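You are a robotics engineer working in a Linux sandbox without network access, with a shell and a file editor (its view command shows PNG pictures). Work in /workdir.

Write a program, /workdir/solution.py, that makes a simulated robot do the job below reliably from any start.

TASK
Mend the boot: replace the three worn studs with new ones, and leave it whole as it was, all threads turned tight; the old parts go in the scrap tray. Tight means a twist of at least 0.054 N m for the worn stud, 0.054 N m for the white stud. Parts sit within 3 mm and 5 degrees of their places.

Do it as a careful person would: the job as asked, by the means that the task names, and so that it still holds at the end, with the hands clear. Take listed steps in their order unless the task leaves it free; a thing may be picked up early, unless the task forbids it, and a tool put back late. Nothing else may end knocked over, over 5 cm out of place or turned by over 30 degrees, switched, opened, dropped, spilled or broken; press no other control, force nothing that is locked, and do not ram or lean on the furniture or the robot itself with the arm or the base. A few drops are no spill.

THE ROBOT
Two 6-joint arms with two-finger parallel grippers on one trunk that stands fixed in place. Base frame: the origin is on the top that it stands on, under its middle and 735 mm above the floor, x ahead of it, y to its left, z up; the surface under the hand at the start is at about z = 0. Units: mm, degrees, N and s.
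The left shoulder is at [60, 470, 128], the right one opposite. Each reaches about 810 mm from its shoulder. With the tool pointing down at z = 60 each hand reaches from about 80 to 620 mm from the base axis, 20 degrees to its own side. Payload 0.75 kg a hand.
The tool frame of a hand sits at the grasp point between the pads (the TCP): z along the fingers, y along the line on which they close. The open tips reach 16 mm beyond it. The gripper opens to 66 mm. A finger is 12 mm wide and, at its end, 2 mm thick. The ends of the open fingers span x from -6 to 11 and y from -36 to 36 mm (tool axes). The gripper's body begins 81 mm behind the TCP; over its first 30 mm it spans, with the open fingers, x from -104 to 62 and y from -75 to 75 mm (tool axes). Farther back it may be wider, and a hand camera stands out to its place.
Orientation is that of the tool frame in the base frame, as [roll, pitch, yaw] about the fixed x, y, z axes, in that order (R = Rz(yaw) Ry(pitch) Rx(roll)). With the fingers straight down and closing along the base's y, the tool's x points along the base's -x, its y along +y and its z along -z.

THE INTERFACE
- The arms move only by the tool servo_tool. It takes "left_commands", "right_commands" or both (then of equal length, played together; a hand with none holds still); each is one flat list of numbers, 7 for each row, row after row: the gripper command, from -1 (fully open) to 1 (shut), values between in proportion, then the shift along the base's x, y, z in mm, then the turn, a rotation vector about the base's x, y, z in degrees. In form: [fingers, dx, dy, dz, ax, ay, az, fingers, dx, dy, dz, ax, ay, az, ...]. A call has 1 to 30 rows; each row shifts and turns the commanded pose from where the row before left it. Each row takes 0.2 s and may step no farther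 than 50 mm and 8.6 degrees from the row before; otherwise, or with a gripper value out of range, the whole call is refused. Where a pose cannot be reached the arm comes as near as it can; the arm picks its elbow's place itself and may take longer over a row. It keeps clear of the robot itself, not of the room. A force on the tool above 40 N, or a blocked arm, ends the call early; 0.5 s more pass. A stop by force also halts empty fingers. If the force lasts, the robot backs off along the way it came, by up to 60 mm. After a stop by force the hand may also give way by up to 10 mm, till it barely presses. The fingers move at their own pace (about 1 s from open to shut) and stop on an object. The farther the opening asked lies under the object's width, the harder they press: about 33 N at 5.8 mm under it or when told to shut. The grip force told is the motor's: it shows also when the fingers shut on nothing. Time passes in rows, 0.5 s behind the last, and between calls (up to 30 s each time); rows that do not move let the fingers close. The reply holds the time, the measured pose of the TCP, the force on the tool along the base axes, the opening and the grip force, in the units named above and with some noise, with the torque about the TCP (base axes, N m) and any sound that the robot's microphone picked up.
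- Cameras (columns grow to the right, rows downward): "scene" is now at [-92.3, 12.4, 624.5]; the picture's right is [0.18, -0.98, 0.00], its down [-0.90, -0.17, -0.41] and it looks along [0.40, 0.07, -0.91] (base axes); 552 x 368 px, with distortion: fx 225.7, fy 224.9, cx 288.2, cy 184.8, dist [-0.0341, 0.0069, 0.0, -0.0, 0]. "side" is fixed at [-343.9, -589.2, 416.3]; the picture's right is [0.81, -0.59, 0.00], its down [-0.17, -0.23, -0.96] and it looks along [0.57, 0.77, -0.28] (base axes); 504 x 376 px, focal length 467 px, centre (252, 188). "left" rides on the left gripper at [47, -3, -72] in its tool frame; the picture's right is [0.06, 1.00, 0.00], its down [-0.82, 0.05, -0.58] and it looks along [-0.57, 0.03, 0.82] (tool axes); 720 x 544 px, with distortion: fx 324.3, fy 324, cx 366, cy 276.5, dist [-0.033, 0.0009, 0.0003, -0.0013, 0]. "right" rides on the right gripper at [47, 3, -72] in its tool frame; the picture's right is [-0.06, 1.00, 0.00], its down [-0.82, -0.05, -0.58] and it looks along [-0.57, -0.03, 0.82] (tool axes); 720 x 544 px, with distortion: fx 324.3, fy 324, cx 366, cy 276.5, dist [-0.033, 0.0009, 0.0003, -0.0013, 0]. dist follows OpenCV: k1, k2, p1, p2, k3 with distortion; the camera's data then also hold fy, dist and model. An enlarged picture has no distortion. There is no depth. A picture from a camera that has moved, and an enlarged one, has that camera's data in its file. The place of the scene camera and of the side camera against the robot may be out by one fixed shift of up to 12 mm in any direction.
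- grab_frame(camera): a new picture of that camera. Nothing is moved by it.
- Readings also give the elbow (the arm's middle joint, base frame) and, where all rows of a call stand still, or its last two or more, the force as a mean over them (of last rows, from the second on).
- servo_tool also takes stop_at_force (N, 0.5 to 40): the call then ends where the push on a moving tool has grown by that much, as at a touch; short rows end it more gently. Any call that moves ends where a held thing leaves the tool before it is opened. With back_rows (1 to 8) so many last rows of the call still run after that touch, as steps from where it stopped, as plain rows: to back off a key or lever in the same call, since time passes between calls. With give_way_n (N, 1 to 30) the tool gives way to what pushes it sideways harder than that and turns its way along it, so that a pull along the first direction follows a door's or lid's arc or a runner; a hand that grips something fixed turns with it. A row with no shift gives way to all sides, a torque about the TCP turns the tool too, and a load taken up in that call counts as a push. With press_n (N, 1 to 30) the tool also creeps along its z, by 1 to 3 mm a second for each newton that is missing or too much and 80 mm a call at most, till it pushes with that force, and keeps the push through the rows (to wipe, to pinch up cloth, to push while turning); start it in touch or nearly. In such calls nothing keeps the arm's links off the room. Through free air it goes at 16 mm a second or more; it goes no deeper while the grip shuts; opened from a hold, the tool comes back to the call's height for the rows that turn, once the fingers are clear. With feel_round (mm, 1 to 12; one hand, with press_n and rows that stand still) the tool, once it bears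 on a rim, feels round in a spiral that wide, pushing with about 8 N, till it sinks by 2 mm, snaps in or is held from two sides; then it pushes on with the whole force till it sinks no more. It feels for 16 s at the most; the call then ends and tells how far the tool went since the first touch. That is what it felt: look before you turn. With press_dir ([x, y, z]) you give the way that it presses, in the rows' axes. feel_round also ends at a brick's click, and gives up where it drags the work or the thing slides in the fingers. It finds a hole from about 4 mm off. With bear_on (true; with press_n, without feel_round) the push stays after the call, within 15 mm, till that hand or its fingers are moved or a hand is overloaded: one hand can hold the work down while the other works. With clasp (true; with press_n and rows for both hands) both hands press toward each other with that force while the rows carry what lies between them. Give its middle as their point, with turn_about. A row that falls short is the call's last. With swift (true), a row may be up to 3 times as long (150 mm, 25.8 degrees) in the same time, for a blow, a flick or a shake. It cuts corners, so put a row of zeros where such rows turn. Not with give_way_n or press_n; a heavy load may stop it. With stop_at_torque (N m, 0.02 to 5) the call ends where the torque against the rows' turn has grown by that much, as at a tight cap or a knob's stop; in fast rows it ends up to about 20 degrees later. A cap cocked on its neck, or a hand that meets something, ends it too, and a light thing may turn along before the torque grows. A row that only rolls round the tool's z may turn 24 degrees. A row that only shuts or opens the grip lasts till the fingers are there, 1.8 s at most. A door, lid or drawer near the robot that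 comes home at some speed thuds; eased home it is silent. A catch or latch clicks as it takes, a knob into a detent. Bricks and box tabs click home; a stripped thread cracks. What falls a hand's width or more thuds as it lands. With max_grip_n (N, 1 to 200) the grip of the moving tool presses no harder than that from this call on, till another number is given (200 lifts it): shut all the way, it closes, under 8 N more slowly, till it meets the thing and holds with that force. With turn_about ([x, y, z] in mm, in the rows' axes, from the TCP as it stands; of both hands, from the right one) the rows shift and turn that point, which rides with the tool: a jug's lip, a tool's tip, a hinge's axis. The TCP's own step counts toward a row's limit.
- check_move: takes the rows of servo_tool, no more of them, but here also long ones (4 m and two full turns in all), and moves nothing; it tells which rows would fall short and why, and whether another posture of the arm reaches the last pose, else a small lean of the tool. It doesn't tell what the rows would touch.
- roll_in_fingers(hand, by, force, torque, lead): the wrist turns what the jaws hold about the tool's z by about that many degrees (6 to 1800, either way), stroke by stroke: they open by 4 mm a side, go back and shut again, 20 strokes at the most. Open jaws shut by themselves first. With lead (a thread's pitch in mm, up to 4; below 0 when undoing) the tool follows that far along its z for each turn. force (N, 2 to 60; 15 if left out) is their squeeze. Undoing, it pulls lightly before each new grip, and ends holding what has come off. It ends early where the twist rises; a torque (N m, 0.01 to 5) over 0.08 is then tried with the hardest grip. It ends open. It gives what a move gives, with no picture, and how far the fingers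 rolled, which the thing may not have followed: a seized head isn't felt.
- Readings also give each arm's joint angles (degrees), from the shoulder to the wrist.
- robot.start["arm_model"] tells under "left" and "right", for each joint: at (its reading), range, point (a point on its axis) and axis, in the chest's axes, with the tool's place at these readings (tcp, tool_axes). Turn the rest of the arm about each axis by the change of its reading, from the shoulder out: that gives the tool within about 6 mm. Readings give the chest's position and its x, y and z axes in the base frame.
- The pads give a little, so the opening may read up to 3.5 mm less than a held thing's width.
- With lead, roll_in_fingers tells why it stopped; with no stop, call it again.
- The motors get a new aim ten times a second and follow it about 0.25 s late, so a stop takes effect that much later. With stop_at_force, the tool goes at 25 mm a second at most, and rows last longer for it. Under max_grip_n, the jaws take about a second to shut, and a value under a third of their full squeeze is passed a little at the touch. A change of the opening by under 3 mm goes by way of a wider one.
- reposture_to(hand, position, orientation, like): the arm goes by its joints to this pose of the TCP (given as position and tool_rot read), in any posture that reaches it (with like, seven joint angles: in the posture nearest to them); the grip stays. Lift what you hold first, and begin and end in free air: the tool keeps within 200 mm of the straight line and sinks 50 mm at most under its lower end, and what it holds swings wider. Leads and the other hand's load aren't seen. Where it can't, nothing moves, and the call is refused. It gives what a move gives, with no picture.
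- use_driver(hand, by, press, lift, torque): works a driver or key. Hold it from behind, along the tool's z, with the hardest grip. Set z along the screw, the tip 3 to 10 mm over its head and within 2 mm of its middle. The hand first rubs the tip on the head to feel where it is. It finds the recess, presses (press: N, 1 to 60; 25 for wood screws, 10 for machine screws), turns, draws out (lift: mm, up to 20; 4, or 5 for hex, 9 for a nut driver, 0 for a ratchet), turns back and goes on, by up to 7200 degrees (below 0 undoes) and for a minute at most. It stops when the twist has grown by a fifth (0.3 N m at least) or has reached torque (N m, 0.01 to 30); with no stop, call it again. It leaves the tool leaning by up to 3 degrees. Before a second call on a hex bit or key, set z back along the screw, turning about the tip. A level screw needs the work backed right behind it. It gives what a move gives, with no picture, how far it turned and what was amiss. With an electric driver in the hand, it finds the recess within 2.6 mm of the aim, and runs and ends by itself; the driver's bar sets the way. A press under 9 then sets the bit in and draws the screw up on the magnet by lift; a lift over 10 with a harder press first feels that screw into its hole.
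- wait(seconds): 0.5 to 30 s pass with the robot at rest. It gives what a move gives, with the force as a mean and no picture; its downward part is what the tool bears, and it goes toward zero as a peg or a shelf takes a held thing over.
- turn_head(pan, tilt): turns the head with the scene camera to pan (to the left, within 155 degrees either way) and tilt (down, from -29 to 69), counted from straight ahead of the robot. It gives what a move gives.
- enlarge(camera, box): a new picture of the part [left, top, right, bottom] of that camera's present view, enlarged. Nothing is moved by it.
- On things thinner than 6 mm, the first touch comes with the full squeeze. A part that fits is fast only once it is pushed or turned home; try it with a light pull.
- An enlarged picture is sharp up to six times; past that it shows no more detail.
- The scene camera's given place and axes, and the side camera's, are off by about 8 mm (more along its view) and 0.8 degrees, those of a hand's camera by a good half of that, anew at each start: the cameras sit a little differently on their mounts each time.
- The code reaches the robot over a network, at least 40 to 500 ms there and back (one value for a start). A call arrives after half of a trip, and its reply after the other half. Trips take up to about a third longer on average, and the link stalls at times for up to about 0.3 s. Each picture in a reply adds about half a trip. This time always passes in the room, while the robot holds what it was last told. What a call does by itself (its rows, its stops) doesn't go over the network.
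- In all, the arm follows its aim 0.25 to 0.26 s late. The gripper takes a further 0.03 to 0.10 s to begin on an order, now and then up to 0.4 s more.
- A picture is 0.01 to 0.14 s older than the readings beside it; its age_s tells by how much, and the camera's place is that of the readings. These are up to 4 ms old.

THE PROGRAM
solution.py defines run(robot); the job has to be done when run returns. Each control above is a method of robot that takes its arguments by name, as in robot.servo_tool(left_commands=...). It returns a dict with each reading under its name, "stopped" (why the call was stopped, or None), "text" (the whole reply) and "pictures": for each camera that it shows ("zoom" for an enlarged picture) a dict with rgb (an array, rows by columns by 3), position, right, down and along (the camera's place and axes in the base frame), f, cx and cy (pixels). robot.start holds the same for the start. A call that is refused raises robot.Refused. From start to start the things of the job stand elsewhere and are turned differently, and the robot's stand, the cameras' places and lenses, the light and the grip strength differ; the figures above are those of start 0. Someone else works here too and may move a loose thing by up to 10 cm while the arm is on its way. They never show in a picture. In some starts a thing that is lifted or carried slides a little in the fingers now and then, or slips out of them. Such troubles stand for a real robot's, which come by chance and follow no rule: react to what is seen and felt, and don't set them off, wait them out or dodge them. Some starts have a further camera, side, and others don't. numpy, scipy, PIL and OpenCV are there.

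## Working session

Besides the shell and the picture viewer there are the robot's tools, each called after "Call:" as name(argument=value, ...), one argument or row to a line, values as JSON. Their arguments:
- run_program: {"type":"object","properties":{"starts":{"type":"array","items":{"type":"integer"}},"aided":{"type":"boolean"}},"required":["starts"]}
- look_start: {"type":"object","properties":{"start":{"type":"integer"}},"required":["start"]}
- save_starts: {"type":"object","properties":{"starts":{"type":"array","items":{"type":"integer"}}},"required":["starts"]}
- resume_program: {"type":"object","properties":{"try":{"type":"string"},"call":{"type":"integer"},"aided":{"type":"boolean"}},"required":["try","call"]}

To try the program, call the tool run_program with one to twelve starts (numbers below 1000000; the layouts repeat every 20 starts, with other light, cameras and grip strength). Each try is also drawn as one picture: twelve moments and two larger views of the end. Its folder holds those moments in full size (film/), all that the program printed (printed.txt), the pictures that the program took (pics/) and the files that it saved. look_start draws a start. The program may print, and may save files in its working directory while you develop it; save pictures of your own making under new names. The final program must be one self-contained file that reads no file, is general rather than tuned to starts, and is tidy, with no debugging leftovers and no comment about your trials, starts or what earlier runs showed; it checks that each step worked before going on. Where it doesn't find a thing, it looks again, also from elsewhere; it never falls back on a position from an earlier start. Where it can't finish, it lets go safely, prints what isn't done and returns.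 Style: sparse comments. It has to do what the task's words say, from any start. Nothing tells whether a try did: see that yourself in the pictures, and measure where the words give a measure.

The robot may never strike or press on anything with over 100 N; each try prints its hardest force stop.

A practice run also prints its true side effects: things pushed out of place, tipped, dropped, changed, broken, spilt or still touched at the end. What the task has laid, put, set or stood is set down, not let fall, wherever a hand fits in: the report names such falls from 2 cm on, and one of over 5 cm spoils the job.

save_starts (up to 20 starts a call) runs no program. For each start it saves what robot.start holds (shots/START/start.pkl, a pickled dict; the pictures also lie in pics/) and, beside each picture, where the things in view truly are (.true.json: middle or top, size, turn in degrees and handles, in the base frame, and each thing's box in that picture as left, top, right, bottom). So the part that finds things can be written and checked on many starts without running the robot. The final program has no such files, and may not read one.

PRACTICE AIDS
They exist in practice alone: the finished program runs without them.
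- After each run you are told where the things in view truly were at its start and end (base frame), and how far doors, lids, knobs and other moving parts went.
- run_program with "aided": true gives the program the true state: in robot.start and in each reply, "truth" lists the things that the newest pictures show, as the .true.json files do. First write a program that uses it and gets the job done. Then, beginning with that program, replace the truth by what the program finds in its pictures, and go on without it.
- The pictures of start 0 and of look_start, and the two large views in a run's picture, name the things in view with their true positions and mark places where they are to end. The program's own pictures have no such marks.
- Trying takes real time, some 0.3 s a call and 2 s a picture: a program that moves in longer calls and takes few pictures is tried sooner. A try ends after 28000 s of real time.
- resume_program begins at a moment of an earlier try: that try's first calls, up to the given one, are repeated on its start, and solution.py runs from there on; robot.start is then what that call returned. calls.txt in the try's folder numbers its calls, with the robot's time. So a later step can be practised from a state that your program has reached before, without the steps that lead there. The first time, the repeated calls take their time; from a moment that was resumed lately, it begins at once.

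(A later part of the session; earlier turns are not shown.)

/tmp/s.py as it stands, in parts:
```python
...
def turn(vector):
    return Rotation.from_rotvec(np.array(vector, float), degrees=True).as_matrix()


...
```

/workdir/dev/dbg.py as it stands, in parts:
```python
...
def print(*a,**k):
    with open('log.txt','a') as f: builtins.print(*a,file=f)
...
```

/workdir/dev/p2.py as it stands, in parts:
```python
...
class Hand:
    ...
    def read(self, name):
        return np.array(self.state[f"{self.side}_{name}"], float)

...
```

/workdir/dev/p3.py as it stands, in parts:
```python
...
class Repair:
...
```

```bash
cd /workdir/dev; cat p3.py
```

```text
from p2 import *  #D
def tool_axes(yaw, lean=0.0):
    """The tool pointing down, with the wrist leaning towards the camera's side."""
    return turn(UP * yaw) @ DOWN @ turn([0, -lean, 0])


def grasp_pose(seat, yaw, lean):
    axes = tool_axes(yaw, lean)
    height = (OVER_SOLE if seat.holder.threaded else OVER_BLOCK) + 4 * np.sin(np.radians(abs(lean)))
    return seat.place + UP * height - axes @ PINCH, axes


def lean_needed(hand, seat):
    for lean in range(0, 40, 2):
        axes = [tool_axes(hand.bearing(seat.place) + side, lean) for side in (-35, 35)]
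        if all(hand.reaches(seat.place + UP * (SHANK + OVER_SOLE) - a @ PINCH, a, 2) for a in axes):
            break
    return lean


class Repair:
    def __init__(self, robot):
        self.robot = robot
        self.hands = [Hand(robot, "left"), Hand(robot, "right")]
        self.boot = Holder("boot", SOLE_HEIGHT, SOLE_SEATS, find_boot)
        self.block = Holder("stud block", BLOCK_HEIGHT, BLOCK_SEATS, find_block)
        self.tray = self.fetcher = self.scrapper = self.relay = self.busy = None

    # Getting about

    def rest_place(self, hand):
        return np.array([300.0, np.sign(hand.shoulder[1]) * 440, 260])

    def rise(self, hand):
        place, axes = hand.pose()
        if place[2] < SAFE_HEIGHT - 15:
            hand.travel(np.r_[place[:2], SAFE_HEIGHT], axes, pace=25)

    def fly(self, hand, place, axes):
        if self.busy not in (None, hand):
            self.park()
        self.busy = hand
        self.rise(hand)
        hand.recall_lag(place)
        hand.travel(np.r_[place[:2], max(place[2], SAFE_HEIGHT)], axes)
        if place[2] < SAFE_HEIGHT:
            hand.travel(place, axes, pace=20)

    def park(self):
        if self.busy:
            self.fly(self.busy, self.rest_place(self.busy), DOWN)
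        self.busy = None

    def clearance(self, place, axes):
        """How far the gripper's body stays from the boot."""
        body = (BODY @ axes.T + place - self.boot.place) @ turn(UP * self.boot.yaw)
        aside = np.hypot(body[:, 0], body[:, 1] - np.clip(body[:, 1], -86, 91)) - 44
        return np.maximum(aside, body[:, 2] - CONES["new"][-1][1]).min()

    def stand_over(self, hand, place, yaw, height):
        """Brings the camera upright over a place, or as near to it as the arm reaches."""
        axes = tool_axes(hand.bearing(place) + wrap(yaw - hand.bearing(place), 180))
        place = np.r_[place[:2], height] - 15 * axes[:, 0]
        aside = np.r_[0, np.sign(hand.shoulder[1]) * np.sign(norm((place - hand.shoulder)[:2]) - 400) * 10, 0]
        for _ in range(10):
            place = place + aside * (not hand.reaches(place, axes))
        self.fly(hand, place, axes)

    # Finding things

    def prepare(self):
        for hand in self.hands:
            hand.take_aim()
            hand.set_opening(FULL_OPENING)
            for back, pitch, yaw in ((0, -15, 0), (40, -25, 35), (80, -5, -35), (0, -30, 0)):
                self.fly(hand, self.rest_place(hand) - [back, 0, 55], turn([0, pitch, 0]) @ tool_axes(yaw))
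                if hand.calibrate() > 0.8:
                    break
            else:
                raise Trouble(f"the {hand.side} camera does not show the fingers")
        self.locate(self.boot, self.block)
        self.fetcher, self.scrapper = sorted(self.hands, key=lambda hand: norm(hand.shoulder - self.block.place))
        self.survey(self.fetcher, self.block)
        self.survey(self.fetcher, self.boot)
        self.survey(self.scrapper, self.boot)
        worn = self.boot.holding("worn")
        if len(worn) != WORN_STUDS or self.boot.holding(None):
            raise Trouble("the boot does not show its worn studs")
        self.spot_tray(self.scrapper)
        self.relay = min(worn, key=lambda seat: max(norm(hand.shoulder - seat.place) for hand in self.hands))

    def locate(self, *holders):
        """Finds the holders roughly with the head's camera."""
        self.park()
        for pan, tilt in ((0, 62), (20, 52), (-20, 52), (0, 69)):
            self.robot.turn_head(pan=pan, tilt=tilt)
            view = View(Camera(self.robot.grab_frame(camera="scene")["pictures"]["scene"]))
            found = [holder.finder(view) for holder in holders]
            log("locate", np.array(found))  #D
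            if all(score > 0.15 for score, *_ in found):
                for holder, (_, x, y, yaw) in zip(holders, found):
                    holder.place, holder.yaw, holder.frames = np.array([x, y, holder.height]), yaw, {}
                return
        raise Trouble(f"the {' or the '.join(holder.name for holder in holders)} is not to be seen")

    def survey(self, hand, holder):
        """Looks at the whole holder from above: where it is and what is in its seats."""
        for attempt in range(3):
            if attempt:
                self.locate(holder)
            allowed = 15 if holder.frames else 0
            self.stand_over(hand, holder.place, holder.yaw, holder.height + 120 + 20 * attempt)
            view = hand.look(holder, 55)
            if view:
                break
        else:
            raise Trouble(f"the {hand.side} camera does not find the {holder.name}")
        for seat in holder.seats:
            kind = seat.kind_shown(view)
            if kind != seat.kind:
                log("   KIND", holder.name, seat.offset, seat.kind, "->", kind)  #D
                seat.kind, seat.tight = kind, seat.kind == "unknown"
                seat.rise = 0.0 if seat.tight or not holder.threaded else THREAD - 0.3
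                if kind:
                    seat.measure(view, "yaw", np.arange(-30, 30, 3.0))
        if norm(hand.shift[:2]) > allowed:
            holder.place, hand.shift = holder.place - hand.shift * [1, 1, 0], hand.shift * UP
            holder.frames = {hand.side: (hand.shift, hand.spin)}
        for seat in holder.seats:
            seat.lean[hand] = lean_needed(hand, seat)

    def hover(self, hand, seat, pose):
        """Comes down in steps over a seat, looking at each. The pose is a function of what has been seen."""
        if hand.side not in seat.holder.frames:
            self.survey(hand, seat.holder)
        hand.shift, hand.spin = seat.holder.frames[hand.side]
        place, axes = pose()
        for height in (40, 65):
            self.fly(hand, place + UP * height, axes)
            hand.take_aim()
            view = hand.look(seat.holder, 16)
            if view:
                break
        else:
            raise Trouble(f"the {seat.holder.name} is not where it was")
        if seat.kind_shown(view) != seat.kind:
            raise Trouble(f"a seat of the {seat.holder.name} does not hold what it should")
        if seat.kind:
            seat.measure(view, "yaw", seat.yaw + np.arange(-30, 30, 2.0))
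        place, axes = pose()
        hand.settle(place + UP * 18, axes, 2, 3, 2)
        self.watch(hand, seat.holder)

    def watch(self, hand, holder):
        view = hand.look(holder) or hand.look(holder, 8)
        if not view:
            raise Trouble(f"the {holder.name} is not where it was")
        return view

    def spot_tray(self, hand):
        """Finds the tray from above, and the studs in it."""
        ways = [(0, 220), (130, 60), (110, 240), (-110, 200), (130, -120), (0, 330), (-120, 0)]
        places = [self.boot.place + [x, y * np.sign(hand.shoulder[1]), 0] for x, y in ways]
        places = [np.r_[np.clip(p[0], 110, 450), p[1:]] for p in places]
        if self.tray:
            places.insert(0, self.tray[0])
        for _ in range(len(places) + 3):
            if not places:
                break
            place = places.pop(0)
            self.stand_over(hand, place, 0, 240)
            view = hand.view()
            score, x, y, yaw = find_tray(view)
            log("tray", score, x, y, yaw, true_tray(hand))  #D
            if score > 0.4 and norm(place[:2] - [x, y]) < 70:
                middle = np.array([x, y, 0.0])
                self.tray = middle, yaw, scrap_in(view, middle, yaw)
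                log("   scrap count", len(self.tray[2]))  #D
                return
            if score > 0.2 and norm(place[:2] - [x, y]) > 20:
                places.insert(0, np.array([x, y, 0.0]))
        raise Trouble("the scrap tray is not to be seen")

    # Working on a stud. Way is 1 to undo and -1 to do up; roll is the tool's yaw from its bearing.

    def roll(self, hand, seat):
        return wrap(hand.yaw() - hand.bearing(seat.place))

    def room(self, hand, seat, way):
        """By how much the hand can still turn this way."""
        return (30 if seat.lean[hand] else 150) - way * self.roll(hand, seat)

    def close_on(self, hand, seat, pose):
        for _ in range(4):
            hand.settle(*pose(), 1.5, 1.8)
            seat.measure(self.watch(hand, seat.holder), "yaw", seat.yaw + np.arange(-8, 9, 2.0))
            hand.settle(*pose(), 0.8, 1.2)
            hand.set_opening(0, max_grip_n=GRIP_FORCE)
            log("closed", hand.read("grip_width"), hand.read("grip_force"), hand.gap_to(*pose()), seat.yaw, seat.rise, near(hand.state, seat.place))  #D
            if hand.has_flats() and norm(hand.gap_to(*pose())[:2]) < 2.5:
                place, axes = hand.pose()
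                hand.load = Load(seat.kind, axes.T @ (seat.place + UP * seat.rise - place), axes.T @ UP)
                return
            hand.set_opening(OPEN)
            seat.measure(self.watch(hand, seat.holder), "yaw", seat.yaw + np.arange(-30, 30, 2.0))
        raise Trouble("the fingers do not get hold of a stud")

    def stroke(self, hand, seat, angle, **options):
        """Turns the hand about the seat's axis, and the stud with it if it is gripped."""
        (place, axes), before, roll = hand.pose(), hand.joints(), self.roll(hand, seat)
        if axes[2, 2] < -np.cos(np.radians(3)) and not seat.lean[hand] and (not hand.load or hand.load.centred()):
            aims = hand.rolled(angle * np.sign(hand.axes[5] @ -hand.home_pose[1][:, 2]))
        else:
            spins = [turn(UP * a) for a in np.linspace(0, angle, int(abs(angle) / 6) + 2)]
            path = np.array([hand.joints_for(seat.place + spin @ (place - seat.place), spin @ axes) for spin in spins])
            press = np.eye(6)[1] * max(0, hand.aim[1] - before[1] - hand.lag[1, 1])
            aims = list(path[1:] + np.where(np.diff(path, axis=0) > 0, hand.lag[1], hand.lag[0]) + press)
        stopped = hand.follow(aims + aims[-1:] * (len(aims) == 1), **options)
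        if hand.holds():
            seat.yaw = wrap(hand.yaw() + hand.load.yaw - seat.holder.yaw, 60)
            seat.rise = float(np.clip(seat.rise + (self.roll(hand, seat) - roll) / 360 * PITCH, 0, SHANK))
        log("stroke", round(self.roll(hand, seat) - roll), seat.rise, hand.read("grip_width"), round(hand.twist(), 2), hand.pose()[0] + hand.pose()[1] @ PINCH - seat.place, hand.state["time"], near(hand.state, seat.place))  #D
        return stopped

    def regrip(self, hand, seat, way):
        """Grips the stud with the wrist wound back, so that it has room to turn this way."""
        lean = seat.lean[hand]
        start = hand.bearing(seat.place) - way * (25 if lean else 130)

        def pose():
            return grasp_pose(seat, start + wrap(seat.holder.yaw + seat.yaw - start, 60), lean)

        start += wrap(seat.holder.yaw + seat.yaw - start, 60)
        if hand.grip == 1:
            hand.let_go()
        place, axes = hand.pose()
        if norm(place - seat.place) > 40 or abs(np.degrees(np.arccos(min(1, -axes[2, 2]))) - lean) > 5:
            hand.set_opening(OPEN)
            self.hover(hand, seat, pose)
        else:
            self.stroke(hand, seat, start - hand.bearing(seat.place) - self.roll(hand, seat))
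        self.close_on(hand, seat, pose)

    def take_up(self, hand, seat):
        seat.kind = None
        place, axes = hand.pose()
        hand.travel(place + UP * 15, axes, pace=6)
        self.check_load(hand)

    def check_load(self, hand):
        if not hand.holds():
            raise Trouble("a stud has slipped from the fingers")

    def loosen(self, hand, seat):
        """Undoes all but the end of the thread."""
        for _ in range(10):
            self.regrip(hand, seat, 1)
            seat.tight = False
            self.stroke(hand, seat, min(self.room(hand, seat, 1), (THREAD - 0.35 - seat.rise) / PITCH * 360))
            if seat.rise > THREAD - 0.6:
                return hand.let_go()
        raise Trouble("a stud does not turn")

    def unscrew(self, hand, seat):
        for _ in range(40 if seat.lean[hand] else 12):
            self.regrip(hand, seat, 1)
            seat.tight = False
            self.stroke(hand, seat, self.room(hand, seat, 1))
            if seat.rise > THREAD - 0.3 and hand.has_flats() and hand.lifts_freely():
                return self.take_up(hand, seat)
        raise Trouble("a stud does not come out")

    def fetch(self, hand, lean):
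        """Takes a new stud from the block, with the gripper's body clear of the boot."""
        self.rise(hand)
        hand.set_opening(OPEN)
        self.survey(hand, self.block)
        options = []
        for seat in self.block.holding("new"):
            bearing = hand.bearing(seat.place)
            for sixth in range(6):
                roll = wrap(self.block.yaw + seat.yaw + 60 * sixth - bearing)
                for extra in range(0, 30, 5):
                    pose = grasp_pose(seat, bearing + roll, lean + extra)
                    room = self.clearance(*pose)
                    if abs(roll) < 160 and room > 9 and hand.reaches(*pose):
                        options.append((extra + abs(roll) / 100 - min(room, 30) / 10, seat, bearing + roll, lean + extra))
        if not options:
            raise Trouble("no new stud can be had from the block")
        _, seat, yaw, lean = min(options, key=lambda option: option[0])

        def pose():
            return grasp_pose(seat, yaw + wrap(self.block.yaw + seat.yaw - yaw, 60), lean)

        log("fetch", seat.offset, yaw, lean, self.clearance(*pose()))  #D
        self.hover(hand, seat, pose)
        self.close_on(hand, seat, pose)
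        hand.push(PULL)
        self.take_up(hand, seat)

    def start_thread(self, hand, seat):
        """Sets the held stud on the seat and turns it in until it holds against a pull."""
        start, angle = (60, 150) if hand.load.centred() and not seat.lean[hand] else (35, 70)

        def pose(height=SHANK, aside=np.zeros(3)):
            tool = turn(UP * (hand.bearing(seat.place) + start)) @ hand.load.axes.T
            return seat.place + aside + UP * height - tool @ hand.load.place, tool

        self.hover(hand, seat, pose)
        for aside in (np.zeros(3), np.zeros(3), *ring(1.0, 0, 4), *ring(1.8, 0, 6, 30)):
            hand.settle(*pose(SHANK + 6, aside), 1.2, 2)
            hand.look(self.boot)
            self.check_load(hand)
            hand.settle(*pose(SHANK + 3.5, aside), 0.5, 1.5)
            hand.push(hand.gap_to(*pose(SHANK - PRESS))[2])
            gap = hand.gap_to(*pose(SHANK, aside))
            if gap[2] < -1:
                hand.push(gap[2] - PRESS)
            log("pressed", hand.gap_to(*pose(SHANK, aside)), near(hand.state, seat.place))  #D
            seat.rise = THREAD
            self.stroke(hand, seat, -angle)
            self.check_load(hand)
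            if not hand.lifts_freely():
                seat.kind, seat.tight = hand.load.kind, False
                return hand.let_go()
            hand.travel(*pose(SHANK + 12), pace=6)
        raise Trouble("a stud does not find its thread")

    def tighten(self, hand, seat):
        """Runs the stud down in long strokes, then feels it home in small steps."""
        idle = []
        for _ in range(45 if seat.lean[hand] else 15):
            self.regrip(hand, seat, -1)
            wedged = hand.read("grip_width") + WEDGED
            room, free = self.room(hand, seat, -1), seat.rise / PITCH * 360 - 45
            if free > 5 and not self.stroke(hand, seat, -min(room, free), stop_at_torque=STOP_TORQUE):
                idle.append(hand.twist())
                if free > room:
                    continue
            if hand.read("grip_width") > wedged:
                seat.rise = 0.0
            elif self.snug(hand, seat, np.median(idle + [0.01]), wedged):
                seat.tight, seat.rise = True, 0.0
                return hand.let_go(relax=False)
        raise Trouble("a stud does not get tight")

    def snug(self, hand, seat, idle, wedged):
        """Turns on until the stud stands: it then wedges the jaws apart, at a twist safely over what is asked."""
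        most = 0.0
        for _ in range(int(self.room(hand, seat, -1) + 15) // 3):
            if not hand.has_flats() or self.stroke(hand, seat, -3):
                break
            most = max(most, hand.twist() - idle)
            if hand.read("grip_width") > wedged:
                return most > FINAL_TORQUE
        return False

    def lay_pose(self, hand, spots, taken=np.zeros((0, 2))):
        """How to lay the held stud down: on a free one of these spots, with the gripper's body clear of things."""
        options = []
        for spot in spots + UP * (SHANK + 8):
            free = min(norm(taken - spot[:2]).min(initial=99), 28) + min(norm((spot - spots.mean(0))[:2]), 20) / 10
            for roll in range(-90, 91, 15):
                axes = tool_axes(hand.bearing(spot) + roll)
                axes = turn(hand.overreach(*hand.as_read(spot + UP * TIP, axes))) @ axes
                pose = spot - axes @ hand.load.place, axes
                ahead = (BODY @ axes.T + pose[0])[:, 0].max() - self.boot.place[0] - 150
                options.append((abs(roll) / 60 - free + max(0, 30 - self.clearance(*pose)) + max(0, ahead) / 10, pose))
        return min(options, key=lambda option: option[0])[1]

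    def set_down(self, hand, place, axes):
        hand.travel(place + UP * 12, axes, pace=12)
        hand.take_aim()
        hand.settle(place, axes, 3, 3, 4)
        hand.push(hand.gap_to(place, axes)[2] - 9)
        self.check_load(hand)
        hand.let_go(OPEN - 4, relax=False)

    def scrap(self, hand):
        for _ in range(3):
            middle, yaw, taken = self.tray
            spots = np.array([(across, along, TRAY_FLOOR) for across in (-12, 0, 12) for along in range(-24, 25, 12)])
            place, axes = self.lay_pose(hand, middle + spots @ turn(UP * yaw).T, taken)
            log("scrap", place, self.clearance(place, axes), turn_of(axes @ DOWN))  #D
            self.fly(hand, place + UP * 70, axes)
            self.check_load(hand)
            view = hand.view()
            score, x, y, _ = find_tray(view)
            log("   near tray", score, x, y, self.tray[0], true_tray(hand))  #D
            keep_tray(view)  #D
            off = [x, y, 0] - middle
            if score > 0.02 and norm(off) < 20:
                place += off / 2
                break
            self.spot_tray(hand)
        self.set_down(hand, place, axes)
        self.spot_tray(hand)

    # The job

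    def suits(self, hand, seat):
        """Whether this hand had better work on the seat itself than by way of the seat that both hands reach."""
        return seat.lean[hand] <= max(self.relay.lean.values()) + 10

    def best_hand(self, seat):
        return min(self.hands, key=lambda hand: (seat.lean[hand], hand is not self.busy))

    def take_out(self, hand, seat):
        if seat.rise < THREAD - 0.8 and seat.lean[hand] and not seat.lean[self.best_hand(seat)]:
            self.loosen(self.best_hand(seat), seat)
        self.unscrew(hand, seat)

    def advance(self):
        """Does the next step that the state of things calls for. Returns False when none is left."""
        worn, empty = (sorted(self.boot.holding(kind), key=lambda seat: seat is not self.relay) for kind in ("worn", None))
        loose = [seat for seat in self.boot.holding("new") if not seat.tight]
        carrier = next((hand for hand in self.hands if hand.load), None)
        log("\n== step", carrier and (carrier.side, carrier.load.kind), [(s.kind, s.tight) for s in self.boot.seats])  #D
        if carrier is self.scrapper and carrier.load.kind == "worn":
            self.scrap(carrier)
        elif carrier:
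            direct = carrier.load.kind == "new" and (carrier is not self.fetcher or self.suits(carrier, empty[-1]))
            self.start_thread(carrier, empty[-1] if direct else empty[0])
        elif worn:
            self.take_out(self.scrapper if self.suits(self.scrapper, worn[0]) else self.fetcher, worn[0])
        elif self.relay in loose and empty:
            self.take_out(self.scrapper, self.relay)
        elif loose:
            self.tighten(self.best_hand(loose[0]), loose[0])
        elif empty and self.block.holding("new"):
            self.fetch(self.fetcher, (empty[-1] if self.suits(self.fetcher, empty[-1]) else self.relay).lean[self.fetcher])
        else:
            return False
        return True

    def withdraw(self):
        """Lifts the busy hand clear. It keeps a stud only if that comes away freely."""
        hand = self.busy
        if hand:
            hand.take_aim()
            if hand.grip == 1 and not (hand.load and hand.holds() and hand.lifts_freely() and hand.holds()):
                hand.let_go()
            self.rise(hand)

    def missing(self, kind):
        """How many studs of this kind are in none of the places where they may be."""
        known = len(self.boot.holding(kind)) + sum(hand.load.kind == kind for hand in self.hands if hand.load)
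        if kind == "worn":
            return WORN_STUDS - known - len(self.tray[2])
        return len(SOLE_SEATS) - known - len(self.block.holding(kind))

    def take_stock(self):
        self.survey(self.busy or self.scrapper, self.boot)
        if self.missing("worn"):
            self.spot_tray(self.scrapper)
        if self.missing("new"):
            self.survey(self.fetcher, self.block)

    def undone(self):
        if not self.relay:
            return ["the work was not begun"]
        counts = {"worn studs not in the tray": WORN_STUDS - len(self.tray[2]),
                  "seats without a tight new stud": sum(seat.kind != "new" or not seat.tight for seat in self.boot.seats)}
        return [f"{count} {what}" for what, count in counts.items() if count > 0]

    def work(self):
        if self.relay:
            self.take_stock()
        else:
            self.prepare()
        while self.advance():
            checkpoint(self)  #D
            pass
        self.take_stock()
        if self.undone():
            raise Trouble("the job is not whole")

    def leave(self):
        """Lays down what is still held and brings the hands clear."""
        for hand in self.hands:
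            if hand.load and hand is self.scrapper:
                self.scrap(hand)
            elif hand.load:
                spots = self.block.place * [1, 1, 0] + UP * BOARD_HEIGHT + [(-45, 0, 0), (45, 0, 0)]
                place, axes = self.lay_pose(hand, spots)
                self.fly(hand, place + UP * 70, axes)
                self.set_down(hand, place, axes)
        self.park()


def attempt(repair, action):
    """Carries the action out and returns whether that worked; if not, the hand is drawn back."""
    for step in (action, repair.withdraw, repair.withdraw):
        try:
            step()
            return step is action
        except (Trouble, repair.robot.Refused) as trouble:
            print("Trouble:", trouble)
            trace(repair)  #D
    return False


def run(robot):
    repair, states = Repair(robot), []
    while not attempt(repair, repair.work):
        states.append([(seat.kind, seat.tight) for seat in repair.boot.seats])
        if states.count(states[-1]) == 6 or len(states) == 25:
            break
    if not attempt(repair, repair.leave):
        attempt(repair, repair.leave)
    undone = repair.undone()
    print("Not done: " + "; ".join(undone) if undone else "Done: three new studs are tight, the worn ones lie in the tray.")
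```

```bash
cd /workdir; grep -n "unsettled" -B32 -A25 runs/036_start113/log.txt | cut -c1-260
```

```text
514-closed 15.4 19.9 [ 0.03  0.16 -1.13  0.3  -0.42 -1.85] -2.0 0.0 [('white', [147.0, -208.0, 31.0], -90.0, 0)]
515-      HELD 841.6 w 15.4 slide,tilt (np.float64(0.1), 1) [ 147.56 -210.     51.73]
516-   push 8.0 9.6 15.4
517-checkpoint 12 time 843.8
518-
519-== step ('right', 'new') [(None, False), ('new', True), ('new', True), (None, False), ('new', True), ('new', True)]
520-   load (np.float64(0.5), 1, 0) [-0.13  0.06 -0.03  0.23 -0.97 -0.66] 0.71 [ 0.05 -0.06 19.16] -0.9
521-look right boot [ 0.73  0.53  0.29 -0.01  0.04  0.07] 1.0 -> [-0.06  0.01  1.39] [ 0.99 -0.77 -2.14]
522-      pic 57
523-   colour [-23. -90.] None [0.14 0.14 0.13] [ 0.81  0.67 -0.  ] 0.16
524-      try 0 [ -0.89   0.02 -23.04] want [-0.36  0.07  4.32  1.03 -4.67 -0.61] got [-0.3   0.09  4.7   1.02 -4.79 -0.94] lag [-1.55 -0.12 -0.54 -0.   -0.17  0.12] q [13.63 77.87]
525-   settled 1 [ 0.61  1.02  2.16  0.28 -0.05 -0.39]
526-   load (np.float64(0.0), 0, 0) [ 0.24 -0.07 -0.75  0.02 -0.8   0.12] 0.55 [ 0.18  0.07 18.89] -0.7
527-look right boot [-0.13  0.08  0.33 -0.07  0.13  0.08] 0.95 -> [-0.19  0.09  1.72] [ 0.92 -0.64 -2.07]
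528-      pic 58
529-      try 0 [  0.69   1.17 -10.44] want [ 0.06  0.3   1.57 -0.25 -2.17  0.45] got [ 0.21  0.25  1.64 -0.44 -2.1   0.83] lag [-1.55 -0.12 -0.54 -0.21 -0.14  0.12] q [13.72 82.57]
530-   settled 1 [ 0.59  0.47 -0.04  0.12  0.17  0.2 ]
531-   load (np.float64(-1.0), -2, 0) [-0.28 -0.11  0.64  0.02  1.25  0.47] 0.58 [ 1.57  0.11 15.5 ] 1.3
532-look right boot [-0.24  0.32 -0.93  0.36 -0.17  0.16] 0.98 -> [-0.43  0.41  0.79] [ 1.29 -0.8  -1.91]
533-      pic 59
534-      try 0 [-0.62  1.5  -5.04] want [ 0.81  1.31 -0.91 -1.48  0.92  0.82] got [ 0.78  1.21 -0.61 -1.62  0.8   0.63] lag [-1.55 -0.11 -0.54 -0.23 -0.16  0.12] q [13.97 84.2 ]
535-      try 1 [-0.52  1.    0.76] want [ 0.    0.    0.    0.19 -0.26  0.  ] got [-0.01 -0.02  0.02  0.04 -0.14 -0.01] lag [-1.55 -0.08 -0.68 -0.23 -0.16  0.16] q [15.18 83.6 ]
536-      try 2 [-0.52  0.6   0.76] want [ 0.    0.    0.    0.18 -0.15  0.  ] got [0. 0. 0. 0. 0. 0.] lag [-1.55 -0.07 -0.69 -0.23 -0.19  0.16] q [15.17 83.62]
537-      try 3 [-0.52  0.6   0.76] want [ 0.    0.    0.    0.18 -0.15  0.  ] got [-0.02  0.04 -0.11  0.    0.08  0.08] lag [-1.55 -0.07 -0.69 -0.23 -0.24  0.16] q [15.17 83.62]
538-      try 4 [-0.72  0.4   0.46] want [ 0.    0.    0.    0.22 -0.08  0.  ] got [-0.25 -0.05  0.09  0.53 -0.12 -0.12] lag [-1.56 -0.08 -0.65 -0.2  -0.31  0.16] q [15.2 83.5]
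539-      try 5 [-0.72  0.4   0.56] want [ 0.    0.    0.    0.22 -0.08  0.  ] got [-0.05 -0.03  0.04  0.09 -0.06 -0.07] lag [-1.54 -0.07 -0.68 -0.23 -0.3   0.16] q [15.15 83.59]
540-      try 6 [-0.82  0.4   0.56] want [ 0.    0.    0.    0.25 -0.07  0.  ] got [ 0.    0.02 -0.03  0.    0.01  0.  ] lag [-1.53 -0.06 -0.69 -0.24 -0.31  0.16] q [15.12 83.64]
541-      try 7 [-0.82  0.3   0.56] want [0.   0.   0.   0.25 0.   0.  ] got [-0.16 -0.01  0.03  0.37 -0.    0.09] lag [-1.54 -0.06 -0.68 -0.23 -0.33  0.16] q [15.14 83.61]
542-      try 8 [-0.72  0.4   0.66] want [ 0.52  0.15 -0.34 -0.89  0.36  0.23] got [ 0.42  0.23  0.01 -0.97  0.1   0.07] lag [-1.54 -0.06 -0.69 -0.24 -0.33  0.16] q [15.14 83.64]
543-      try 9 [-0.92  0.7   2.36] want [ 0.   -0.32  0.    0.29 -0.2   0.  ] got [-0.03 -0.12  0.11  0.07 -0.26  0.06] lag [-1.54 -0.08 -0.87 -0.24 -0.33  0.27] q [15.36 83.65]
544-      try 10 [-0.92  0.3   2.06] want [ 0.   -0.28  0.    0.28 -0.08  0.  ] got [ 0.08 -0.45 -0.03  0.44 -0.36  0.01] lag [-1.6  -0.08 -0.9  -0.27 -0.31  0.27] q [15.24 83.75]
545-      try 11 [ 0.98 -1.2  -1.34] want [ 0.    0.18  0.   -0.34  0.32  0.  ] got [ 0.09  0.14  0.06 -0.28  0.31 -0.06] lag [-1.55 -0.08 -0.9  -0.26 -0.18  0.27] q [14.8  83.73]
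546:   unsettled [ 0.98 -1.2  -1.34 -1.01 -0.27  0.  ] [[ 0.   -1.55 -0.91 -0.11 -0.18 -0.16]
547- [ 0.29 -0.07 -0.28  0.38  0.27  0.07]]
548-      attempt:495 > work:471 > advance:423 > start_thread:314 > settle:330
549-      at 883.0 [132.07 -50.19 157.99] [('white', [147.0, -161.0, 31.0], -90.0, 0), ('white', [186.0, -48.0, 140.0], -90.0, 0), ('white', [128.0, 10.0, 140.0], -90.0, 0), ('white', [132.0, -47.0, 147.0], -72.0, 1), ('white', [135.0, 140.0, 140.0], 162.0, 0)
550-checkpoint 13 time 883.0
551-   push 8.0 6.2 15.4
552-   push 8.0 8.3 15.4
553-   load (np.float64(-1.0), -1, 0) [ 0.44 -0.1  -0.12 -0.09  1.5  -0.23] 0.69 [ 0.81  0.1  17.24] 1.6
554-look right boot [ 0.18 -0.74  0.92 -0.5  -0.14 -0.45] 0.92 -> [-0.25 -0.33  1.71] [ 0.79 -0.96 -2.35]
555-      pic 60
556-   colour [-23. -90.] None [0.15 0.14 0.11] [ 0.7   0.51 -0.21] 0.03
557-   colour [ 29. -90.] new [0.75 0.78 0.77] [0.44 0.46 0.45] 1.05
558-   colour [-29. -32.] new [0.63 0.67 0.65] [0.77 0.82 0.85] 0.9
559-   colour [ 29. -32.] None [ 0.07  0.02 -0.05] [ 0.45  0.27 -0.29] -0.38
560-   colour [-21.5  98. ] new [0.78 0.81 0.78] [0.81 0.85 0.86] 0.96
561-   colour [21.5 98. ] new [0.76 0.78 0.76] [0.83 0.87 0.89] 0.95
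562-
563-== step ('right', 'new') [(None, False), ('new', True), ('new', True), (None, False), ('new', True), ('new', True)]
564-   load (np.float64(-0.5), 0, 0) [ 0.62 -0.01 -0.67  0.07  0.77 -0.36] 0.69 [ 0.17  0.01 18.79] 0.8
565-look right boot [ 0.18  0.39 -0.18  0.15  0.09  0.34] 1.0 -> [-0.08  0.06  1.53] [ 0.94 -0.86 -2.01]
566-      pic 61
567-   colour [-23. -90.] None [0.17 0.18 0.13] [ 0.84  0.67 -0.09] 0.08
568-      try 0 [  0.26  -2.61 -14.74] want [-0.14 -1.01  4.27  0.1  -4.27 -0.2 ] got [-0.1  -0.51  3.71  0.17 -4.1  -0.02] lag [-1.55 -0.11 -0.54 -0.23 -0.16  0.12] q [15.37 77.07]
569-      try 1 [ 0.16 -2.11  0.86] want [ 0.    0.    0.   -0.15  0.59  0.  ] got [ 0.04 -0.08  0.13 -0.28  0.46  0.07] lag [-1.85 -0.11 -0.54  0.12 -0.21  0.12] q [14.86 80.78]
570-   settled 2 [-0.14  0.19  0.86  0.65  0.11  0.15]
571-   load (np.float64(1.5), 3, 0) [-0.46  0.13  0.53  0.25 -0.39 -0.85] 0.65 [-0.67 -0.13 20.6 ] -0.3
```

```bash
cd /workdir; cat dev/dbg.py; cat dev/build.py; cat dev/stub.py; cat dev/summ.py; cat dev/ed.py; python3 dev/summ.py 036
```

```text
import pickle, numpy as np, builtins
def print(*a,**k):
    with open('log.txt','a') as f: builtins.print(*a,file=f)
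__all__=['log','near','keep','keep_tray','held','true_tray','trace','checkpoint','resume','auto_resume','studs']
np.set_printoptions(precision=2,suppress=True,linewidth=200)
def studs(r):
    return [(t['name'][:5],t['centre'],t['yaw'],t['tilt']) for t in r.get('truth',[]) if t['name'] in('worn stud','white stud')]
def near(r,p,d=25):
    return [s for s in studs(r) if np.linalg.norm(np.array(s[1])[:2]-p[:2])<d]
def show(h,tag='',text=False):
    r=h.state; p,R=h.pose()
    print(tag,'t',r['time'],'p',p,'z',R[:,2],'q',h.joints(),'F',h.read('wrist_force'),'T',h.read('torque'),'w',h.read('grip_width'),h.read('grip_force'),r['stopped'],near(r,p))
    if text: print('    |',' | '.join(l for l in r['text'].split('\n') if not l.startswith(('left','right','chest','head','time'))))
def save(name,**o):
    hs=[v for v in o.values() if hasattr(v,'robot')]; rb=[h.robot for h in hs]
    for h in hs: h.robot=None
    pickle.dump(o,open(f'/workdir/dev/ck_{name}.pkl','wb'))
    for h,r in zip(hs,rb): h.robot=r
def restore(name,robot):
    o=pickle.load(open(f'/workdir/dev/ck_{name}.pkl','rb'))
    for h in o.values():
        if hasattr(h,'robot'): h.robot=robot; h.state=robot.start
    return o
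def overlay(view,camera,model,box=None,zoom=2):
    import cv2
    im=cv2.resize(view.camera.picture['rgb'],None,fx=zoom,fy=zoom,interpolation=cv2.INTER_CUBIC)
    px=camera.pixels(model(camera)[0]); ok=view.shows(px)
    for p,o in zip((px+.5)*zoom-.5,ok):
        if abs(p).max()<5000: cv2.circle(im,(int(round(p[0])),int(round(p[1]))),1,(0,255,0) if o else (0,90,255),-1)
    return im if box is None else im[box[1]*zoom:box[3]*zoom,box[0]*zoom:box[2]*zoom]

def log(*a): print(*[round(float(x),2) if isinstance(x,(float,np.floating)) else x for x in a],flush=True)
_n=[0]
def keep(view,camera,model,hand):
    import cv2,os
    from p1 import outlines
    _n[0]+=1; im=overlay(view,camera,model,zoom=1)
    if hand.load:
        c=type(camera)(camera.picture,*hand.mount)
        for p in c.pixels(outlines(c,hand.load.parts())[0]): cv2.circle(im,(int(p[0]+.5),int(p[1]+.5)),1,(255,0,255),-1)
    cv2.imwrite(f'v{_n[0]:03d}.jpg',im[:400,:,::-1]); print('      pic',_n[0])
_c=[0]
def checkpoint(rep):
    _c[0]+=1; rb=rep.robot; st=[h.state for h in rep.hands]; rep.robot=None
    for h in rep.hands: h.robot=None; h.state={k:v for k,v in h.state.items() if k!='pictures'}
    pickle.dump(rep,open(f'ck{_c[0]:02d}.pkl','wb')); rep.robot=rb
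    for h,s in zip(rep.hands,st): h.robot=rb; h.state=s
    print('checkpoint',_c[0],'time',max(s['time'] for s in st))
def resume(fn,robot):
    rep=pickle.load(open(fn,'rb')); rep.robot=robot
    for h in rep.hands: h.robot=robot; h.state=robot.start
    return rep

_h={}
def held(h):
    if not h.load: _h.pop(h.side,None); return
    if h.pose()[0][2]<160 and h.pose()[0][2]>140 and h.side not in _h: return
    p,R=h.pose(); q=p+R@h.load.gripped[0]
    c=[s for s in studs(h.state) if np.linalg.norm(np.array(s[1])-q)<45 and s[0][:2]==('wh' if h.load.kind=='new' else 'wo')]
    c.sort(key=lambda s:np.linalg.norm(np.array(s[1])-q-[0,0,5]))
    w=float(h.read('grip_width'))
    z=(round(q[2]+(6.5 if h.load.kind=='new' else 3.3)-c[0][1][2],1),c[0][3]) if c else None
    old=_h.get(h.side)
    if old is None or abs(old[0]-w)>.25 or (z is None)!=(old[1] is None) or (z and (abs(z[0]-old[1][0])>1.8 or abs(z[1]-old[1][1])>3)):
        print('      HELD',h.state['time'],'w',w,'slide,tilt',z,p); _h[h.side]=(w,z)

def true_tray(h): return [(t['centre'],t['yaw']) for t in h.state.get('truth',[]) if t['name']=='scrap tray' and 'centre' in t]
def keep_tray(view):
    import cv2
    _n[0]+=1; cv2.imwrite(f'v{_n[0]:03d}.jpg',view.camera.picture['rgb'][...,::-1]); print('      pic',_n[0])
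def trace(rep):
    import traceback
    print('     ',' > '.join(f'{f.name}:{f.lineno}' for f in traceback.extract_tb(__import__('sys').exc_info()[2])))
    h=rep.busy or rep.hands[0]; print('      at',h.state['time'],h.pose()[0],studs(h.state)); checkpoint(rep)

def auto_resume(robot,table):
    t=robot.start['time']; fn=min(table,key=lambda e:abs(e[0]-t))[1]; print('resume',t,fn)
    return resume('/workdir/runs/'+fn,robot)
import re,ast,sys
parts=[''.join(l for l in open(f'/workdir/dev/{n}.py') if not l.rstrip().endswith('#D')).strip('\n') for n in ('p1','p2','p3')]
s='\n\n\n'.join(parts)+'\n'
ast.parse(s); assert '#D' not in s and not re.search(r'\b(log|keep|held|trace|checkpoint)\(',s.replace('np.log(',''))
open(sys.argv[1] if len(sys.argv)>1 else '/workdir/solution.py','w').write(s); print(s.count('\n'),'lines; longest',max(map(len,s.split('\n'))))
import sys; sys.path.insert(0,'/workdir/dev')
from p3 import *
import re,glob,sys
for f in sorted(glob.glob(f'/workdir/runs/{sys.argv[1]}_*/log.txt')):
    seq=[]; t=open(f).read(); name=f.split('/')[-2]
    att=[int(x) for x in re.findall(r'settled (\d+)',t)]
    print(name,'settles',len(att),'mean %.2f'%(sum(att)/len(att)),'>=5:',sum(a>=5 for a in att),'unsettled',t.count('unsettled'),'stops',t.count('STOP'),'pressed',t.count('pressed'),'closed',t.count('closed'),'minmet',sorted(float(x) for x in re.findall(r'\] ([\d.]+) ->',t))[:3])
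    for l in t.split('\n')+['== step']:
        m=re.match(r'stroke (-?\d+) ([\d.]+) ([\d.]+) (-?[\d.]+) \[(.*?)\] [\d.]+ \[(.*)\]',l)
        if m and -5<=int(m[1])<=0:
            y=re.findall(r'\], (-?[\d.]+), ',m[6]); seq.append((m[3],float(m[2]),float(m[4]),m[5].split()[2],y[0] if y else ''))
        elif l.startswith('== step') and seq:
            if len(sys.argv)>2: print('    ',len(seq),'rise',seq[0][1],'z',seq[-1][3],' '.join(f'{s[2]:.2f}/{s[0]}({s[4][:-2]})' for s in seq[-6:]))
            seq=[]
        if 'STOP' in l or ' > ' in l: print('   ',l[:200])
def sub(fn,pairs):
    s=open(fn).read()
    for a,b in pairs:
        assert s.count(a)==1,(fn,a,s.count(a))
        s=s.replace(a,b)
    open(fn,'w').write(s)
def between(fn,a,b,new):
    s=open(fn).read(); i=s.index(a); j=s.index(b,i) if b else len(s)
    open(fn,'w').write(s[:i]+new+s[j:])
036_start113 settles 104 mean 1.03 >=5: 4 unsettled 1 stops 0 pressed 4 closed 40 minmet [0.48, 0.61, 0.66]
          attempt:495 > work:471 > advance:423 > start_thread:314 > settle:330
036_start114 settles 100 mean 0.87 >=5: 2 unsettled 0 stops 0 pressed 4 closed 39 minmet [0.55, 0.66, 0.69]
036_start117 settles 102 mean 1.25 >=5: 6 unsettled 0 stops 0 pressed 4 closed 40 minmet [0.62, 0.63, 0.67]
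036_start118 settles 109 mean 0.95 >=5: 3 unsettled 0 stops 0 pressed 4 closed 43 minmet [0.67, 0.67, 0.69]
036_start119 settles 102 mean 1.02 >=5: 4 unsettled 0 stops 0 pressed 4 closed 40 minmet [0.61, 0.66, 0.66]
036_start120 settles 102 mean 0.97 >=5: 2 unsettled 0 stops 0 pressed 4 closed 40 minmet [0.57, 0.59, 0.6]
036_start121 settles 102 mean 1.10 >=5: 5 unsettled 0 stops 0 pressed 4 closed 40 minmet [0.61, 0.67, 0.7]
036_start138 settles 102 mean 0.85 >=5: 0 unsettled 0 stops 0 pressed 4 closed 40 minmet [0.64, 0.66, 0.67]
036_start171 settles 103 mean 1.06 >=5: 4 unsettled 0 stops 0 pressed 4 closed 40 minmet [0.61, 0.64, 0.65]
036_start176 settles 111 mean 0.95 >=5: 5 unsettled 0 stops 0 pressed 3 closed 45 minmet [0.45, 0.47, 0.48]
036_start196 settles 109 mean 0.86 >=5: 1 unsettled 0 stops 0 pressed 3 closed 44 minmet [0.51, 0.51, 0.53]
036_start249 settles 112 mean 1.45 >=5: 7 unsettled 0 stops 0 pressed 4 closed 44 minmet [0.53, 0.68, 0.68]
```

```bash
cd /workdir; cat > dev/t_ld3.py <<'E'
import re,glob,numpy as np
np.set_printoptions(precision=1,suppress=True,linewidth=220)
n=0
for f in sorted(glob.glob('/workdir/runs/03[56]_*/log.txt')):
    t=open(f).read()
    for st in t.split('== step')[1:]:
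        head=st.split('\n')[0]
        if 'None' in head[:6] or 'pressed' not in st: continue
        L=re.findall(r'load \(np.float64\((.*?)\), (-?\d+), (-?\d+)\) \[.*?\] ([\d.]+) \[(.*?)\] (-?[\d.]+)',st)
        if not L: continue
        P=np.array([[float(x) for x in l[4].split()] for l in L]); met=np.array([float(l[3]) for l in L])
        n+=1
        if np.ptp(P[:,2])>2.2 or np.ptp(P[:,0])>1.4:
            print(f.split('/')[-2],head[:18],'x',P[:,0],'z',P[:,2],'met',(met*100).astype(int),'pressed',st.count('pressed'),re.findall(r'slide,tilt \(np.float64\((.*?)\)',st))
print(n)
E
python3 dev/t_ld3.py
```

```text
036_start113  ('left', 'new') [ x [0.6 1.4 1.6] z [16.5 14.  13.5] met [51 66 68] pressed 1 ['2.3', '0.1']
036_start113  ('right', 'new')  x [ 0.2 -0.7  1.3] z [18.8 20.6 16. ] met [69 65 63] pressed 1 []
036_start114  ('right', 'new')  x [-0.5  0.7  0.5] z [16.9 14.4 14.7] met [73 67 76] pressed 1 ['-2.3', '-0.4']
036_start118  ('right', 'new')  x [-1.1 -0.8  0.4] z [19.9 19.2 16.6] met [72 56 75] pressed 1 ['3.6', '1.5']
036_start138  ('right', 'new')  x [0.  1.  1.5] z [20.4 17.9 16.7] met [75 62 67] pressed 1 ['4.1', '2.0', '-0.3']
036_start249  ('right', 'new')  x [1. 2. 2.] z [16.8 14.5 14.6] met [79 69 84] pressed 1 ['-0.6']
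46
```

```bash
cd /workdir; cat > dev/stub_moved.py <<'E'
import sys; sys.path.insert(0,'/workdir/dev')
from p3 import *
import p3
_f=Repair.fetch; _s=Repair.scrap
rng=np.random.default_rng()
def jump():
    a=rng.uniform(0,2*np.pi); return rng.uniform(35,100)*np.array([np.cos(a),np.sin(a),0])
seen={'f':0,'s':0}
def fetch(self,hand,lean):
    seen['f']+=1
    if seen['f']<=3:
        d=jump()
        if seen['f']==2: d=turn(UP*self.block.yaw)@[0,47*rng.choice([-1,1]),0]
        log('MOVED block',d,self.block.place); self.block.place=self.block.place+d; self.block.yaw+=rng.uniform(-12,12)
    _f(self,hand,lean); log('MOVED block now',self.block.place)
def scrap(self,hand):
    seen['s']+=1
    if seen['s']<=3:
        d=jump(); log('MOVED tray',d,self.tray[0]); self.tray=(self.tray[0]+d,self.tray[1]+rng.uniform(-12,12),self.tray[2]+d[:2])
    _s(self,hand); log('MOVED tray now',self.tray[0])
Repair.fetch=fetch; Repair.scrap=scrap
E
cp dev/stub_moved.py solution.py
```

```text
(no output)
```

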